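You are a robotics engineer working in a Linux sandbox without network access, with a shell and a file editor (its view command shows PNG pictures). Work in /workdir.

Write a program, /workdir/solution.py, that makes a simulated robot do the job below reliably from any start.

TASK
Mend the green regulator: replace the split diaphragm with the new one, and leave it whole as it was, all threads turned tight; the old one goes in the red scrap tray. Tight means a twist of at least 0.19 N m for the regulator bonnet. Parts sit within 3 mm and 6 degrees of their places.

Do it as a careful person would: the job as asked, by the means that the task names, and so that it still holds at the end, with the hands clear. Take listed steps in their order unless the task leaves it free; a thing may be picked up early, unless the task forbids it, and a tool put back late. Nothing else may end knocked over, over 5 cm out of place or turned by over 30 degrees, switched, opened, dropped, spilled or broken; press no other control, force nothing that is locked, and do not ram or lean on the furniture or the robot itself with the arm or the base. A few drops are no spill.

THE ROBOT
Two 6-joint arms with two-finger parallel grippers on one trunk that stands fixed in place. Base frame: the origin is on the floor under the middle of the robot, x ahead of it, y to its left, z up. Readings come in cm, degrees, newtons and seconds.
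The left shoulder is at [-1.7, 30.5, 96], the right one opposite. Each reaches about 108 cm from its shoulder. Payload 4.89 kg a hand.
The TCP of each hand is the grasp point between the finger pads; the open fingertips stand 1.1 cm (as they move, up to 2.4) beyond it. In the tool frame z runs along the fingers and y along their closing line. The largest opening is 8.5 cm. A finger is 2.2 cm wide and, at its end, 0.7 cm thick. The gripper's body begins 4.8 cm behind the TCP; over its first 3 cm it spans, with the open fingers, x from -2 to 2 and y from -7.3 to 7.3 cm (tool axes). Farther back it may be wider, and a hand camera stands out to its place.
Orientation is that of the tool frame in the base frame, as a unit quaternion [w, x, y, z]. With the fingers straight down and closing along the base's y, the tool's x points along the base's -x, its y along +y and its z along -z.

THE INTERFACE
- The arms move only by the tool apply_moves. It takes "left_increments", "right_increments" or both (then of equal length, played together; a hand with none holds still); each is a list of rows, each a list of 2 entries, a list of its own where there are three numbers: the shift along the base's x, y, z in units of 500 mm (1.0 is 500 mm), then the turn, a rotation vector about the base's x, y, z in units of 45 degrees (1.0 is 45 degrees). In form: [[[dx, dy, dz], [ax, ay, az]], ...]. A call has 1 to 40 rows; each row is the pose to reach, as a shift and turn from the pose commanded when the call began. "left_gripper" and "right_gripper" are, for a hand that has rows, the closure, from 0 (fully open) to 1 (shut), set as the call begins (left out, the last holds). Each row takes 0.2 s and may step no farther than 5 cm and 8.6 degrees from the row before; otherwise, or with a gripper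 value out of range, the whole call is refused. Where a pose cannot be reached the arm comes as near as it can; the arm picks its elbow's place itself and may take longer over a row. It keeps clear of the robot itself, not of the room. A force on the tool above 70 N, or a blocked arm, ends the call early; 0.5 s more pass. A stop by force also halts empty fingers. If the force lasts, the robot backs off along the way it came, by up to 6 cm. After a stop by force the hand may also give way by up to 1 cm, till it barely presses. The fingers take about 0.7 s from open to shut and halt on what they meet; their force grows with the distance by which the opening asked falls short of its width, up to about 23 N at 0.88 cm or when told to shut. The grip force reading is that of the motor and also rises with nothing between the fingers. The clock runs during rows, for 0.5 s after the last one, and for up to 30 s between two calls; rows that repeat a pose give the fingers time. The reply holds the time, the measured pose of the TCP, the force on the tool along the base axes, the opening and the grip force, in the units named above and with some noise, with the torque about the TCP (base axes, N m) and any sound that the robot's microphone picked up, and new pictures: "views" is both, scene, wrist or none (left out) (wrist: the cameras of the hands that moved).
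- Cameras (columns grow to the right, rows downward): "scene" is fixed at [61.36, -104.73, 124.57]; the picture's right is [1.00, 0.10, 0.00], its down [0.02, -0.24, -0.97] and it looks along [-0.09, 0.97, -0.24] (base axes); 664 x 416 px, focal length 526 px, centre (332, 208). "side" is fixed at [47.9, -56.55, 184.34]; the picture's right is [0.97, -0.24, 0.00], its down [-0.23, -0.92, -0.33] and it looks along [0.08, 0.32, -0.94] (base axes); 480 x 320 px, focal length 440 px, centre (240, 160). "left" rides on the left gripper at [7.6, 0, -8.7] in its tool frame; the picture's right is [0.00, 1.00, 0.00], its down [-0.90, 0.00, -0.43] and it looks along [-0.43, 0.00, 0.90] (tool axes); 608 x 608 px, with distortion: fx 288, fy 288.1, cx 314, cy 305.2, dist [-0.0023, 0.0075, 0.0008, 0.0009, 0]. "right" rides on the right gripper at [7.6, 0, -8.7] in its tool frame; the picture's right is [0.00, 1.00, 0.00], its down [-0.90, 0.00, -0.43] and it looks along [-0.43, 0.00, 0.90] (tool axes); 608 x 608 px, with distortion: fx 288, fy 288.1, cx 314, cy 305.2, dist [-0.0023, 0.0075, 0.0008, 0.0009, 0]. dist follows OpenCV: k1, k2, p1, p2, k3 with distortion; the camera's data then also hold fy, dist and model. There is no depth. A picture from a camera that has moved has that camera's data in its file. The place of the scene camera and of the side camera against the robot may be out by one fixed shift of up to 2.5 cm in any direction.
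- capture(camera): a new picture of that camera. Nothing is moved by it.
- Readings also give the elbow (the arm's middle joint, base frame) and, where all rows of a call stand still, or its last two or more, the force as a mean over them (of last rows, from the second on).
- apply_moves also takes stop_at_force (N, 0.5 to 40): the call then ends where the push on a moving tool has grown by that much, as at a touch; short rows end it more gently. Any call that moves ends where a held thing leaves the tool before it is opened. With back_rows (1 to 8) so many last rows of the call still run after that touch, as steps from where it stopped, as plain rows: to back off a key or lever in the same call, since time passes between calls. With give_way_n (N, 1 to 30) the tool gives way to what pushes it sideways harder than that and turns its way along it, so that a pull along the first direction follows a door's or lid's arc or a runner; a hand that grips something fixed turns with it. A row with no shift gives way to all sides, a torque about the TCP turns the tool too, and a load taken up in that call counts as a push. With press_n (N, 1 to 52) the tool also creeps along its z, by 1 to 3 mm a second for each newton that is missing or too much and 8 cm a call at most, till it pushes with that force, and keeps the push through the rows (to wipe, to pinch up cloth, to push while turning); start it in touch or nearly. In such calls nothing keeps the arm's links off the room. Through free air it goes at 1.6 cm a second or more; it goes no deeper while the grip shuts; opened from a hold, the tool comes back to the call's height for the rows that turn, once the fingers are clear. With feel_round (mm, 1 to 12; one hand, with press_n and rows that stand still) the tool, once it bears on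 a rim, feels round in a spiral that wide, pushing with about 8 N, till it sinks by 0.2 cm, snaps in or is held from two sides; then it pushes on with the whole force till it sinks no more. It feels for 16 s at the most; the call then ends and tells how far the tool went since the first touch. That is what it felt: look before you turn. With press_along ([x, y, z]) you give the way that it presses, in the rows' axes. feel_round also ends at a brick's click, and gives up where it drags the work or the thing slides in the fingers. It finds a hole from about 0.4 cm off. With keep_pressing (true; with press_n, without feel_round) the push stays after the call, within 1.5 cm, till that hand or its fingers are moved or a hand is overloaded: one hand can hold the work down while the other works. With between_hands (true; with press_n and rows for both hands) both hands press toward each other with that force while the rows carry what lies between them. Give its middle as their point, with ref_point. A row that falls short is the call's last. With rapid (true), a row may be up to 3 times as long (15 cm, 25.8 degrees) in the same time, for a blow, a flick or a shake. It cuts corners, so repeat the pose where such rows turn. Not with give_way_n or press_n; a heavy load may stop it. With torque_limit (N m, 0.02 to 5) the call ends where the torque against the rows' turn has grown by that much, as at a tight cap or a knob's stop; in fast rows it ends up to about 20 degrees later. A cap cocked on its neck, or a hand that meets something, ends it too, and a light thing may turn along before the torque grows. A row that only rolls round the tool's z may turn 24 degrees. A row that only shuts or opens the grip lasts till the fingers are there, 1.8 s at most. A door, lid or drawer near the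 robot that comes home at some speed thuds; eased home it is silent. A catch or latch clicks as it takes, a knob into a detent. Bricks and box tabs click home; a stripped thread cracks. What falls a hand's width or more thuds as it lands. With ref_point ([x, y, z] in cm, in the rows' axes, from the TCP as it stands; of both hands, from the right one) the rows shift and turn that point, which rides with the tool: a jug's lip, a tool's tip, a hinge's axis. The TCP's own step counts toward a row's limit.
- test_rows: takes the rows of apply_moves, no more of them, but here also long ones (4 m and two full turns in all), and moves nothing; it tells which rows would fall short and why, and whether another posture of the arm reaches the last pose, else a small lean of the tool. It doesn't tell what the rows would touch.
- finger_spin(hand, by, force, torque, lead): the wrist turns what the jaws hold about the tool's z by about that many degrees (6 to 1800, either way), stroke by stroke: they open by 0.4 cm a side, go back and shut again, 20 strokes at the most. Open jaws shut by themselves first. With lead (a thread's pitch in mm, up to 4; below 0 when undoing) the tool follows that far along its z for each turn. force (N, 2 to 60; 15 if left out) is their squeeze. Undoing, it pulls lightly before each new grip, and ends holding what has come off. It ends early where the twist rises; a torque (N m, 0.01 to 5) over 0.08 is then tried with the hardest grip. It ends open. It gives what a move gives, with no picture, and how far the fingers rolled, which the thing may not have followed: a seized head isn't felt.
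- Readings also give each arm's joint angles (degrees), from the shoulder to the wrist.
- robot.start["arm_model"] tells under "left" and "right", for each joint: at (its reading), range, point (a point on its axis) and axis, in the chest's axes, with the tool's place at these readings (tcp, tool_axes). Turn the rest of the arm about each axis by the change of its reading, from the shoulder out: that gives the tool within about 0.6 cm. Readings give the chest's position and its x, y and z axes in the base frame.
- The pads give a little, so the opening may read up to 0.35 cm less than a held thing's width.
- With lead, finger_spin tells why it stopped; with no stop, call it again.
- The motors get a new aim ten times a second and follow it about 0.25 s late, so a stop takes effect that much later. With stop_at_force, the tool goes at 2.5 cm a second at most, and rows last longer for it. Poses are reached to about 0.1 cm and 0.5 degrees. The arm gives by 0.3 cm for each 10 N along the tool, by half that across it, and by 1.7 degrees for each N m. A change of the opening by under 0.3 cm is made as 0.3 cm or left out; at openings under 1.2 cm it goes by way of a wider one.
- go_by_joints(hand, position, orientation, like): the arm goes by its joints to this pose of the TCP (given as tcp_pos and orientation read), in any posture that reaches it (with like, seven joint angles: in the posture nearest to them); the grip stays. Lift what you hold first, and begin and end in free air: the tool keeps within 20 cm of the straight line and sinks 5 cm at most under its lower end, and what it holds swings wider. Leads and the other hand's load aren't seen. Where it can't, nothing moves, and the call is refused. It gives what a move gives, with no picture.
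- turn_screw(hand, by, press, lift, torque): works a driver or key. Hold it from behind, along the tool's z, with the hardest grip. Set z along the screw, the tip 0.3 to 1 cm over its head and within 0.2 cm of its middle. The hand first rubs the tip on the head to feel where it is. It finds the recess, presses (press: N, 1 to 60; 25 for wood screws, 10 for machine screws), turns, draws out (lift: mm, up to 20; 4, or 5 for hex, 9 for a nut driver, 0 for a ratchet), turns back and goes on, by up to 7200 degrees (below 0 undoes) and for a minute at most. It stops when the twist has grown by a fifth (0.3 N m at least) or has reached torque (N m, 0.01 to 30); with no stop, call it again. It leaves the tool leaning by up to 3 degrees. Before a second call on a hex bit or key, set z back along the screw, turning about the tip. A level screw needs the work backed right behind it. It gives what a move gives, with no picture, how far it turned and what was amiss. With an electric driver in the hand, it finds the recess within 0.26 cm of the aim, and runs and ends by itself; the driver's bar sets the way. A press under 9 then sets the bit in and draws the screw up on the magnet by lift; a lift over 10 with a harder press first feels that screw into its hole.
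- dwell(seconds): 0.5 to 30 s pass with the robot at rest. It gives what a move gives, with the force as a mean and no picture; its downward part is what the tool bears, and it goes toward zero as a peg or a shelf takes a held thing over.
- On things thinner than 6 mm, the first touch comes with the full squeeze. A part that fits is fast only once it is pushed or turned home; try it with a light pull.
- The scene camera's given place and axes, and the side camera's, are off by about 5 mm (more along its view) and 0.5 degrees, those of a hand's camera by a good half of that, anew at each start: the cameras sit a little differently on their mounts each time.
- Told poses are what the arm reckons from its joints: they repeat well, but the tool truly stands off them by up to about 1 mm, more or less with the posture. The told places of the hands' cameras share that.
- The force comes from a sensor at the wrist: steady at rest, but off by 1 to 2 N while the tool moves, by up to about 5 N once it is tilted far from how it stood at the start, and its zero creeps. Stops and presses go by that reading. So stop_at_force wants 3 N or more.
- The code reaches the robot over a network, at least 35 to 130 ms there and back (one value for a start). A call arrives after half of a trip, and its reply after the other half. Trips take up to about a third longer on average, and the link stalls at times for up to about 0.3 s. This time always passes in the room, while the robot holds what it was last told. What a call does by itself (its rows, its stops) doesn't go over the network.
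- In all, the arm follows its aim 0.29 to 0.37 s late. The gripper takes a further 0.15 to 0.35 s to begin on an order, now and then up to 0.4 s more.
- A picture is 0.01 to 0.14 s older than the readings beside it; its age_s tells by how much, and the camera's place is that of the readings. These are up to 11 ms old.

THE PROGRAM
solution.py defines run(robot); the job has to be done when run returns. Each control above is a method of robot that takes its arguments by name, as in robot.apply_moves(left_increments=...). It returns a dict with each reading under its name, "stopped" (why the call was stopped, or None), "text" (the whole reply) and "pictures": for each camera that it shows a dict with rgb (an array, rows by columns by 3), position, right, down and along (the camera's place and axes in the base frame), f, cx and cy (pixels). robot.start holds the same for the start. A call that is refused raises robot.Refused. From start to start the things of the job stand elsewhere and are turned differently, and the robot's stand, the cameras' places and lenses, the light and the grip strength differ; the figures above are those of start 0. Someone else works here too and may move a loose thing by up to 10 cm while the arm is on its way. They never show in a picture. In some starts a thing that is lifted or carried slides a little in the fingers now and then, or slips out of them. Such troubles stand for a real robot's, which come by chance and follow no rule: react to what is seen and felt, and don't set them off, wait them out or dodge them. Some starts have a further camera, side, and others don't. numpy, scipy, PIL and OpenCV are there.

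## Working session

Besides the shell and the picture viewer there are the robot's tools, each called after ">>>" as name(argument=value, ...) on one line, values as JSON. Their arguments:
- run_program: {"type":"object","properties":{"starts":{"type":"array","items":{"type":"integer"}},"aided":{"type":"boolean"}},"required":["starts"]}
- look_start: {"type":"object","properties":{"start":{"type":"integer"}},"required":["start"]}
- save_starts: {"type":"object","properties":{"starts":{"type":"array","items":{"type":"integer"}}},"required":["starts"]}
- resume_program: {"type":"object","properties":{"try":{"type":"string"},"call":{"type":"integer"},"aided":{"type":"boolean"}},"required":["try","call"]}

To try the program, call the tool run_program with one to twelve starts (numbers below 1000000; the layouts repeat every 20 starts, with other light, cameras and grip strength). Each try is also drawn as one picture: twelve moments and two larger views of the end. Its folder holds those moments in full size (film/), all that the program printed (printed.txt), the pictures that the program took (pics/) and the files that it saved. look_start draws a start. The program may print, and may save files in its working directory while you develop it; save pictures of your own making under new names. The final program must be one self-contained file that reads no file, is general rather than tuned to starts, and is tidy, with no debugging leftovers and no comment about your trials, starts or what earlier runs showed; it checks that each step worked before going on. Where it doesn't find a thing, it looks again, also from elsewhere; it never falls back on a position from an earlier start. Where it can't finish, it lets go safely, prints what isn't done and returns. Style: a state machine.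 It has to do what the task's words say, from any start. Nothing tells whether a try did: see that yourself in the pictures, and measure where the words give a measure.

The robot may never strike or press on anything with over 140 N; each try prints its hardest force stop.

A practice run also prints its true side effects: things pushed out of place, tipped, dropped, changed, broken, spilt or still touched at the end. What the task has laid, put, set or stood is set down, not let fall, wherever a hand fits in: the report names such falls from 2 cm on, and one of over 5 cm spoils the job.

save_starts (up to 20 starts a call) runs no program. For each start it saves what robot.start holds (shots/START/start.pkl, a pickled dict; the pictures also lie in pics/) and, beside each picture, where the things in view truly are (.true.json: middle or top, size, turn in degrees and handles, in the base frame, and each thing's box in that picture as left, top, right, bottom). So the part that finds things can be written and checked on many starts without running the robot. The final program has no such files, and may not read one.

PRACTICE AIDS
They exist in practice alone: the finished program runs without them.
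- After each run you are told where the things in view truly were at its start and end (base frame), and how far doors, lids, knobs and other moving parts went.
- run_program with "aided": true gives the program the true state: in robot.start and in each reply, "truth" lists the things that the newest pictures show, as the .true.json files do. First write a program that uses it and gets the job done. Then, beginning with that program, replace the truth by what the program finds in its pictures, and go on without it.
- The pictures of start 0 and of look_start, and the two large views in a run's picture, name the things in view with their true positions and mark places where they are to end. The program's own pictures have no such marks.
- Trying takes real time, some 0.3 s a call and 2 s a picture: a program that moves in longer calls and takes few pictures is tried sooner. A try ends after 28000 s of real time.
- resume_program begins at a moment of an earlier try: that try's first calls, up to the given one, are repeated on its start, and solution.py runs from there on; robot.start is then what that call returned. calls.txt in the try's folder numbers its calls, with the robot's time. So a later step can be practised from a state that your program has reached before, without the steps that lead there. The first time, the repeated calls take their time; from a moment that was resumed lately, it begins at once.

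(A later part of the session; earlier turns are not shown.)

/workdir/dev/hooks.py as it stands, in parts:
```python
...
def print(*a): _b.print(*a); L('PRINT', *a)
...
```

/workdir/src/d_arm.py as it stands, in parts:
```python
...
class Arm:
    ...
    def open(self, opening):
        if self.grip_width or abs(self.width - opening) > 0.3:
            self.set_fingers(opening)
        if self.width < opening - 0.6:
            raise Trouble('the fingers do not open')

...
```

```bash
cd /workdir && s=39; f=runs/016_start$s/log.txt; n=$(grep -n "slipped" $f | cut -d: -f1); sed -n "$((n-30)),$((n+70))p" $f | cut -c1-170
```

```text
     mv 199 t 368.8 n 1  [66.97, -17.91, 104.58] F [-0.5, 0.1, 0.6] Tz 0.02 w 1.68 j7 -35.1 
     mv 200 t 369.8 n 1  [66.95, -17.81, 104.55] F [-0.5, -0.2, 0.3] Tz 0.01 w 1.68 j7 -35.0 
     mv 201 t 372.4 n 9 {'stop_at': 3} [66.93, -17.84, 102.31] F [-0.6, -0.2, 0.1] Tz 0.02 w 1.68 j7 -35.0 
     mv 202 t 374.5 n 13 {'stop_at': 3} [66.96, -17.81, 101.87] F [-0.4, -0.6, 0.9] Tz 0.01 w 1.68 j7 -35.0 STOP  the force on the tool changed by as much as 
     mv 203 t 375.9 n 3 {'right_g': 0.64} [66.96, -17.81, 101.87] F [-0.3, -0.2, 0.8] Tz 0.01 w 3.12 j7 -35.0 
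     mv 204 t 377.7 n 5  [66.95, -17.81, 105.84] F [-0.1, -0.2, -0.3] Tz -0.01 w 3.12 j7 -35.0 
     mv 205 t 378.7 n 1  [66.96, -17.81, 106.39] F [-0.5, 0.0, 0.2] Tz -0.01 w 3.12 j7 -35.0 
     mv 206 t 379.9 n 2  [67.03, -17.9, 106.37] F [-0.3, 0.0, 0.1] Tz -0.01 w 3.12 j7 -35.0 
      truth pressure plate [67.0, -17.7, 99.7] tilt 0 [99.0, 100.4]
   pic 38 call 207 [ 67.03 -17.9  106.37] 45 0
     fit pressure plate [ 67.   -17.75  99.03] tilt 0 score 0.86 vis 1.00 err [ 0.   -0.05  0.03]
== choose pressure plate call 207
== grip range spring call 207
     grasp (array([ 55.7 , -15.05,  93.6 ]), 45, 0, 4.1)
     mv 208 t 381.1 n 1  [67.02, -17.91, 106.38] F [-0.5, 0.0, -0.1] Tz -0.01 w 3.12 j7 -35.1 
     mv 209 t 382.9 n 3 {'right_g': 0.52} [67.02, -17.91, 106.38] F [-0.2, -0.1, 0.0] Tz -0.01 w 4.12 j7 -35.1 
     mv 210 t 384.7 n 5  [55.68, -15.08, 103.62] F [-0.3, -0.1, 0.9] Tz 0.01 w 4.12 j7 -30.0 
   pic 39 call 211 [ 55.68 -15.08 103.62] 45 0
     fit range spring [ 55.68 -15.05  90.03] tilt 0 score 0.98 vis 1.00 err [-0.02 -0.05  0.03]
     mv 212 t 386.5 n 4  [55.7, -15.09, 97.07] F [-0.2, -0.1, 0.3] Tz 0.0 w 4.12 j7 -30.1 
   pic 40 call 213 [ 55.7  -15.09  97.07] 45 0
     fit range spring [ 55.69 -15.04  90.03] tilt 0 score 0.97 vis 1.00 err [-0.01 -0.04  0.03]
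     mv 214 t 389.1 n 8 {'stop_at': 4} [55.69, -15.1, 93.59] F [-0.4, 0.0, 0.4] Tz 0.01 w 4.12 j7 -30.1 
   pic 41 call 215 [ 55.69 -15.1   93.59] 45 0
     fit range spring [ 55.7  -15.06  90.03] tilt 0 score 0.92 vis 1.00 err [ 0.   -0.06  0.03]
     mv 216 t 391.2 n 3 {'right_g': 1.0} [55.68, -15.1, 93.59] F [-0.2, -0.2, 0.5] Tz 0.02 w 2.48 j7 -30.1 
== lift range spring call 216
     mv 217 t 392.8 n 4 {'stop_at': 8} [55.64, -15.07, 95.6] F [-0.3, 0.2, -0.4] Tz 0.0 w 2.48 j7 -30.1 
== seat range spring call 217
     mv 218 t 395.1 n 6  [55.64, -15.08, 108.79] F [-0.4, -0.4, 0.1] Tz -0.02 w 0.0 j7 -30.0 STOP  the held thing left the tool; the commanded  heard: thud
PRINT The range spring slipped out of the fingers.
== choose range spring call 218
== find range spring call 218
     mv 219 t 396.1 n 1  [55.66, -15.09, 112.06] F [-0.1, -0.1, 0.0] Tz -0.01 w 0.0 j7 -30.1 
     mv 220 t 398.5 n 3 {'right_g': 0.0} [55.62, -15.1, 112.06] F [-0.6, -0.3, -0.2] Tz 0.0 w 8.52 j7 -30.1 
     mv 221 t 399.7 n 2  [55.7, -15.11, 112.06] F [-0.5, -0.4, -0.3] Tz -0.01 w 8.52 j7 -30.1 
      truth range spring [59.3, -20.1, 91.2] tilt 90 [89.5, 92.9]
   pic 42 call 222 [ 55.7  -15.11 112.06] 45 0
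     best_fit range spring [ 58.83 -20.65  90.03] tilt 0 score 0.50 vis 1.00 err 
     best_fit range spring [ 59.75 -18.61  89.  ] tilt 100 score 0.91 vis 1.00 err 
     mv 223 t 401.9 n 1  [55.7, -15.1, 112.05] F [-0.5, -0.3, 0.1] Tz 0.0 w 8.52 j7 -30.1 
     mv 224 t 404.7 n 10  [60.12, -20.17, 98.17] F [-0.3, 0.0, 0.8] Tz 0.01 w 8.52 j7 3.4 
   pic 43 call 225 [ 60.12 -20.17  98.17] 5 0
     mv 226 t 406.0 n 1  [60.17, -20.23, 100.2] F [-0.5, -0.2, 0.1] Tz -0.02 w 8.52 j7 3.4 
     mv 227 t 408.2 n 7  [60.17, -20.21, 98.16] F [-0.4, -0.2, 0.7] Tz 0.02 w 8.52 j7 -36.4 
   pic 44 call 228 [ 60.17 -20.21  98.16] 45 0
     mv 229 t 409.6 n 2  [60.18, -20.21, 104.17] F [-0.5, -0.5, -0.5] Tz -0.01 w 8.52 j7 -36.3 
     mv 230 t 412.4 n 10  [60.18, -20.2, 104.16] F [-0.7, 0.1, 0.1] Tz 0.01 w 8.52 j7 -96.4 
   pic 45 call 231 [ 60.18 -20.2  104.16] 105 0
     best_fit range spring [ 59.71 -20.43  90.03] tilt 0 score 0.37 vis 1.00 err 
     best_fit range spring [ 59.   -18.53  91.23] tilt 91 score 0.73 vis 1.00 err 
   found [ 59.   -18.53  91.23] [ 0.21 -0.98 -0.02] 91
== choose range spring call 231
== grip range spring call 231
     grasp (array([ 59.86, -22.51,  92.28]), -78, -60, 4.1)
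     mv 232 t 416.5 n 1  [60.18, -20.2, 104.17] F [-0.5, 0.2, -0.2] Tz 0.01 w 8.52 j7 -96.4 
     mv 233 t 418.5 n 3 {'right_g': 0.52} [60.18, -20.2, 104.17] F [-0.6, 0.5, -0.1] Tz 0.0 w 4.12 j7 -96.4 
     mv 234 t 424.1 n 24  [61.47, -29.47, 104.15] F [0.5, 0.7, -0.6] Tz 0.08 w 4.12 j7 26.1 
     mv 235 t 426.1 n 6  [61.65, -30.99, 97.26] F [1.8, 1.4, -1.0] Tz 0.24 w 4.12 j7 36.3 
   pic 46 call 236 [ 61.65 -30.99  97.26] -78 -60
     fit range spring [ 59.03 -18.57  91.23] tilt 91 score 0.87 vis 1.00 err 
     mv 237 t 427.9 n 4  [60.58, -25.54, 94.02] F [1.3, 1.2, -1.0] Tz 0.17 w 4.12 j7 41.6 
   pic 47 call 238 [ 60.58 -25.54  94.02] -78 -60
     fit range spring [ 59.   -18.51  91.23] tilt 91 score 0.80 vis 1.00 err 
     mv 239 t 430.4 n 8 {'stop_at': 4} [59.85, -22.49, 92.25] F [1.4, 1.5, -1.5] Tz 0.2 w 4.12 j7 44.9 
   pic 48 call 240 [ 59.85 -22.49  92.25] -78 -60
     fit range spring [ 58.99 -18.52  91.23] tilt 91 score 0.73 vis 1.00 err 
     mv 241 t 432.6 n 3 {'right_g': 1.0} [59.85, -22.51, 92.25] F [1.6, 1.3, -1.8] Tz 0.21 w 2.48 j7 44.9 
== lift range spring call 241
     mv 242 t 434.2 n 4 {'stop_at': 8} [59.81, -22.52, 94.26] F [1.6, 1.6, -2.2] Tz 0.21 w 2.48 j7 44.9 
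== seat range spring call 242
     route gap 0.42 3 109.3
     mv 243 t 441.4 n 7 {'stop_at': 6} [59.85, -22.51, 109.24] F [1.9, 1.1, -2.4] Tz 0.22 w 2.48 j7 44.9 
     mv 244 t 447.0 n 21 {'stop_at': 6} [67.83, -17.06, 107.24] F [-0.2, -0.1, 0.3] Tz 0.01 w 2.48 j7 -34.5 
      truth range spring [67.6, -17.3, 104.5] tilt 30 [102.3, 106.8]
   pic 49 call 245 [ 67.83 -17.06 107.24] 45 0
     fit range spring [ 66.99 -17.88 103.1 ] tilt 31 score 0.89 vis 0.60 err 
     best_fit range spring [ 66.99 -17.88 103.04] tilt 33 score 0.96 vis 0.61 err 
== park range spring call 245
     release (array([ 57.78, -10.15,  94.1 ]), 45, 31, 4.1)
     mv 246 t 448.2 n 1  [67.85, -17.05, 109.26] F [-0.4, -0.1, -0.1] Tz 0.0 w 2.48 j7 -34.5 
     mv 247 t 451.2 n 11  [57.79, -10.15, 96.63] F [0.9, 0.9, -1.1] Tz 0.0 w 2.48 j7 -29.1 
     mv 248 t 453.0 n 5 {'stop_at': 3} [57.79, -10.14, 94.59] F [0.9, 0.8, -1.2] Tz -0.02 w 2.48 j7 -29.1 
     mv 249 t 455.1 n 13 {'stop_at': 3} [57.75, -10.15, 94.16] F [1.0, 1.2, -0.5] Tz -0.01 w 2.48 j7 -29.1 STOP  the force on the tool changed by as much as 
     mv 250 t 456.9 n 3 {'right_g': 0.52} [57.75, -10.15, 94.16] F [0.9, 1.0, -1.0] Tz -0.01 w 4.08 j7 -29.1 
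     mv 251 t 458.7 n 5  [56.37, -11.64, 97.54] F [0.9, 1.3, -1.6] Tz -0.05 w 4.08 j7 -30.5 
     mv 252 t 459.7 n 1  [56.31, -11.65, 99.29] F [0.6, 1.1, -1.7] Tz -0.05 w 4.08 j7 -30.5 
     mv 253 t 461.7 n 6  [58.55, -9.36, 99.27] F [-0.4, -0.3, 0.3] Tz 0.01 w 4.08 j7 -25.6 
      truth range spring [58.5, -9.3, 91.6] tilt 0 [90.0, 93.3]
   pic 50 call 254 [58.55 -9.36 99.27] 45 0
     fit range spring [58.47 -9.39 90.03] tilt 0 score 0.94 vis 1.00 err [-0.03 -0.09  0.03]
== choose range spring call 254
== grip range spring call 254
     grasp (array([58.47, -9.39, 93.6 ]), 45, 0, 4.1)
     mv 255 t 463.1 n 2  [58.59, -9.41, 103.56] F [0.0, -0.2, 0.2] Tz -0.01 w 4.08 j7 -25.6 
     mv 256 t 464.3 n 2  [58.5, -9.38, 103.59] F [-0.5, 0.0, 0.2] Tz 0.0 w 4.08 j7 -25.6 
   pic 51 call 257 [ 58.5   -9.38 103.59] 45 0
     fit range spring [58.48 -9.39 90.03] tilt 0 score 0.92 vis 1.00 err [-0.02 -0.09  0.03]
     mv 258 t 466.1 n 4  [58.54, -9.38, 97.08] F [0.0, 0.3, 0.4] Tz 0.01 w 4.08 j7 -25.6 
   pic 52 call 259 [58.54 -9.38 97.08] 45 0
     fit range spring [58.49 -9.38 90.03] tilt 0 score 0.96 vis 1.00 err [-0.01 -0.08  0.03]
```

```bash
cd /workdir && for s in 32 34 35; do echo "#### $s"; f=runs/016_start$s/log.txt; for n in $(grep -n "== find" $f | cut -d: -f1); do sed -n "$((n-7)),$((n-2))p" $f | cut -c1-150;  sed -n "$n,$((n+25))p" $f | grep "best_fit\|found\|truth" | cut -c1-150; done; done; for s in 34 38; do f=runs/016_start$s/log.txt; n=$(grep -n "has slid" $f | cut -d: -f1); echo "### $s"; sed -n "$((n-5)),$((n+8))p" $f | cut -c1-170; done
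```

```text
#### 32
     fit spring button [58.52 -9.41 89.99] tilt 0 score 0.97 vis 1.00 err [ 0.02 -0.01 -0.01]
     mv 228 t 387.7 n 4  [58.53, -9.37, 96.52] F [-0.8, -0.2, -0.1] Tz 0.02 w 4.29 j7 -25.8 
      truth spring button [53.5, -15.2, 90.8] tilt 0 [90.0, 91.6]
   pic 44 call 229 [58.53 -9.37 96.52] 45 0
     fit spring button [58.52 -9.41 89.99] tilt 0 score 0.00 vis 1.00 err [ 5.02  5.79 -0.01]
     mv 230 t 388.7 n 1  [58.55, -9.39, 97.1] F [-0.8, -0.1, -0.7] Tz 0.0 w 4.29 j7 -25.8 
     best_fit spring button [ 53.48 -15.2   89.99] tilt 0 score 0.98 vis 1.00 err [-0.02  0.   -0.01]
     best_fit spring button [ 53.51 -15.33  89.67] tilt 6 score 0.99 vis 1.00 err [ 0.01 -0.13 -0.33]
     best_fit spring button [ 53.46 -15.21  89.99] tilt 0 score 0.88 vis 1.00 err [-0.04 -0.01 -0.01]
     best_fit spring button [ 53.47 -15.18  92.14] tilt 179 score 0.92 vis 1.00 err [-0.03  0.02  2.14]
   found [ 53.46 -15.21  89.99] [0. 0. 1.] 0
#### 34
     fit pressure plate [40.47 -9.03 89.97] tilt 0 score 0.81 vis 1.00 err [ 0.07 -0.13 -0.03]
     mv 182 t 336.4 n 4  [40.44, -9.1, 96.23] F [0.9, 0.1, 0.0] Tz 0.01 w 3.28 j7 -16.7 
      truth pressure plate [40.7, -4.3, 90.7] tilt 0 [90.0, 91.4]
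   pic 34 call 183 [40.44 -9.1  96.23] 44 0
     fit pressure plate [40.62 -8.74 89.97] tilt 0 score 0.08 vis 0.97 err [-0.08 -4.44 -0.03]
     mv 184 t 337.5 n 1  [40.44, -9.08, 96.78] F [0.7, -0.2, -0.3] Tz -0.01 w 3.28 j7 -16.7 
      truth pressure plate [40.9, -3.5, 90.7] tilt 0 [90.0, 91.4]
     best_fit pressure plate [40.94 -3.51 89.97] tilt 0 score 0.83 vis 1.00 err [ 0.04 -0.01 -0.03]
     best_fit pressure plate [40.97 -3.47 89.68] tilt 139 score 0.90 vis 1.00 err [ 0.07  0.03 -0.32]
     best_fit pressure plate [40.96 -3.58 89.97] tilt 0 score 0.80 vis 1.00 err [ 0.06 -0.08 -0.03]
     best_fit pressure plate [40.95 -3.58 90.22] tilt 180 score 0.82 vis 1.00 err [ 0.05 -0.08  0.22]
   found [40.96 -3.58 89.97] [0. 0. 1.] 0
#### 35
     fit spring button [61.41 -6.54 89.94] tilt 0 score 0.99 vis 1.00 err [ 0.01  0.06 -0.06]
     mv 223 t 406.6 n 4  [61.43, -6.55, 96.46] F [0.0, 0.8, 0.8] Tz 0.01 w 4.28 j7 -24.1 
      truth spring button [54.6, -7.2, 90.8] tilt 0 [90.0, 91.6]
   pic 44 call 224 [61.43 -6.55 96.46] 45 0
     fit spring button [61.41 -6.54 89.94] tilt 0 score 0.00 vis 1.00 err [ 6.81  0.66 -0.06]
     mv 225 t 407.8 n 1  [61.4, -6.55, 97.0] F [-0.4, 0.3, 0.0] Tz -0.02 w 4.28 j7 -24.1 
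     best_fit spring button [54.58 -7.13 89.94] tilt 0 score 0.97 vis 1.00 err [-0.02  0.07 -0.06]
     best_fit spring button [54.49 -7.03 89.7 ] tilt 5 score 1.00 vis 1.00 err [-0.11  0.17 -0.3 ]
     best_fit spring button [54.58 -7.17 89.94] tilt 0 score 0.93 vis 1.00 err [-0.02  0.03 -0.06]
     best_fit spring button [54.59 -7.18 92.09] tilt 179 score 0.96 vis 1.00 err [-0.01  0.02  2.09]
   found [54.58 -7.17 89.94] [0. 0. 1.] 0
### 34
     mv 167 t 318.4 n 10  [67.1, -24.98, 104.53] F [0.2, 0.7, -0.4] Tz 0.0 w 0.97 j7 -40.7 
      truth new diaphragm [67.1, -25.0, 102.3] tilt 0 [101.1, 103.5]
   pic 31 call 168 [ 67.1  -24.98 104.53] 44 0
     fit new diaphragm [ 67.08 -25.02 101.54] tilt 0 score 0.37 vis 0.53 err [-0.02 -0.02  0.44]
     best_fit new diaphragm [ 67.07 -25.11 101.21] tilt 0 score 0.90 vis 0.55 err [-0.03 -0.11  0.11]
PRINT The new diaphragm has slid in the fingers.
     mv 169 t 319.9 n 3 {'stop_at': 4} [67.06, -24.81, 103.42] F [0.6, -0.3, -0.7] Tz 0.0 w 0.97 j7 -40.6 
     mv 170 t 320.8 n 1  [67.07, -24.81, 103.43] F [0.4, -0.4, -0.8] Tz 0.01 w 0.97 j7 -40.6 
     mv 171 t 322.4 n 4 {'stop_at': 3} [67.11, -24.81, 102.58] F [0.1, -0.2, -0.3] Tz 0.01 w 0.97 j7 -40.6 
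     mv 172 t 324.2 n 13 {'stop_at': 3} [67.1, -24.8, 102.22] F [1.0, -0.3, -0.1] Tz 0.01 w 0.97 j7 -40.6 STOP  the force on the tool changed by as much as 
     mv 173 t 325.6 n 3 {'right_g': 0.72} [67.1, -24.8, 102.22] F [0.7, -0.3, -0.9] Tz 0.01 w 2.42 j7 -40.6 
     mv 174 t 327.1 n 4  [67.04, -24.81, 106.18] F [0.4, -0.3, -0.8] Tz -0.01 w 2.42 j7 -40.6 
     mv 175 t 328.0 n 1  [67.07, -24.81, 107.19] F [0.6, 0.1, -0.6] Tz -0.01 w 2.42 j7 -40.6 
     mv 176 t 329.1 n 2  [67.06, -25.02, 107.18] F [0.6, 0.4, -0.6] Tz -0.01 w 2.42 j7 -40.8 
### 38
     mv 264 t 448.5 n 9  [81.27, 24.55, 111.21] F [0.2, 0.1, -2.6] Tz -0.01 w 3.87 j7 48.0 
      truth regulator bonnet [81.2, 24.5, 107.8] tilt 0 [105.2, 110.4]
   pic 52 call 265 [ 81.27  24.55 111.21] 45 0
     fit bonnet [ 81.19  24.47 105.81] tilt 0 score 0.22 vis 0.81 err [-0.01 -0.03  0.61]
     best_fit bonnet [ 81.21  24.51 105.29] tilt 0 score 0.92 vis 0.83 err [0.01 0.01 0.09]
PRINT The bonnet has slid in the fingers.
     mv 266 t 449.9 n 2 {'stop_at': 4} [81.28, 24.56, 110.32] F [1.5, 0.6, -1.5] Tz -0.01 w 3.87 j7 48.0 
     mv 267 t 450.8 n 1  [81.28, 24.57, 110.28] F [1.7, 0.3, -1.7] Tz -0.01 w 3.87 j7 48.0 
     mv 268 t 451.8 n 1  [81.28, 24.57, 110.27] F [1.6, 0.4, -1.7] Tz 0.0 w 3.87 j7 48.0 
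     mv 269 t 452.8 n 1  [81.19, 24.59, 110.33] F [1.0, 0.5, -1.1] Tz -0.01 w 3.87 j7 48.0 
     mv 270 t 457.1 n 18 {'stop_at': 3} [81.2, 24.61, 105.87] F [1.0, -0.4, -1.4] Tz -0.02 w 3.87 j7 48.0 
     mv 271 t 458.9 n 13 {'stop_at': 3} [81.2, 24.6, 105.36] F [0.5, -0.1, 0.0] Tz 0.0 w 3.87 j7 48.0 STOP  the force on the tool changed by as much as 
== tighten bonnet call 271
     mv 272 t 459.8 n 1  [81.19, 24.6, 105.36] F [1.3, 0.3, 0.8] Tz 0.04 w 3.87 j7 45.6 
```

```bash
cd /workdir && python - <<'EOF'
import re,glob
for f in sorted(glob.glob('runs/01[56]*/log.txt')):
    T=open(f).read().split('== ')
    out=[]
    for b in T:
        if b.startswith('seat pressure') or b.startswith('seat range') or b.startswith('seat new') or b.startswith('seat spring'):
            m=re.findall(r"\[([\d.]+), ([-\d.]+), ([\d.]+)\] F \[([-\d.]+), ([-\d.]+), ([-\d.]+)\].*STOP",b)
            ok='_g' in b
            if m and not ok: out.append(f'{b[5:8]}:{m[0][2]}')
            elif out and ok and out[-1][:3]==b[5:8]: out.append('ok')
    print(f[5:16],' '.join(out))
EOF
```

```text
015_start20 
015_start21 pre:103.73 ok
015_start22 
015_start23 
015_start24 
015_start25 
015_start26 ran:103.81 ok
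015_start27 pre:103.89 ok
015_start28 pre:103.8 ok ran:103.84 ok
015_start29 
015_start30 pre:103.86 pre:103.85 pre:103.92 ok
015_start31 pre:103.9 ok
016_start25 pre:103.9 ok
016_start32 
016_start33 
016_start34 
016_start35 
016_start36 pre:103.58 pre:103.75 ok
016_start37 pre:107.98 pre:103.87 pre:103.88 pre:103.9 ok
016_start38 pre:103.87 ok
016_start39 pre:103.86 ok ran:108.79 ok
016_start43 
016_start45 
016_start63 
```

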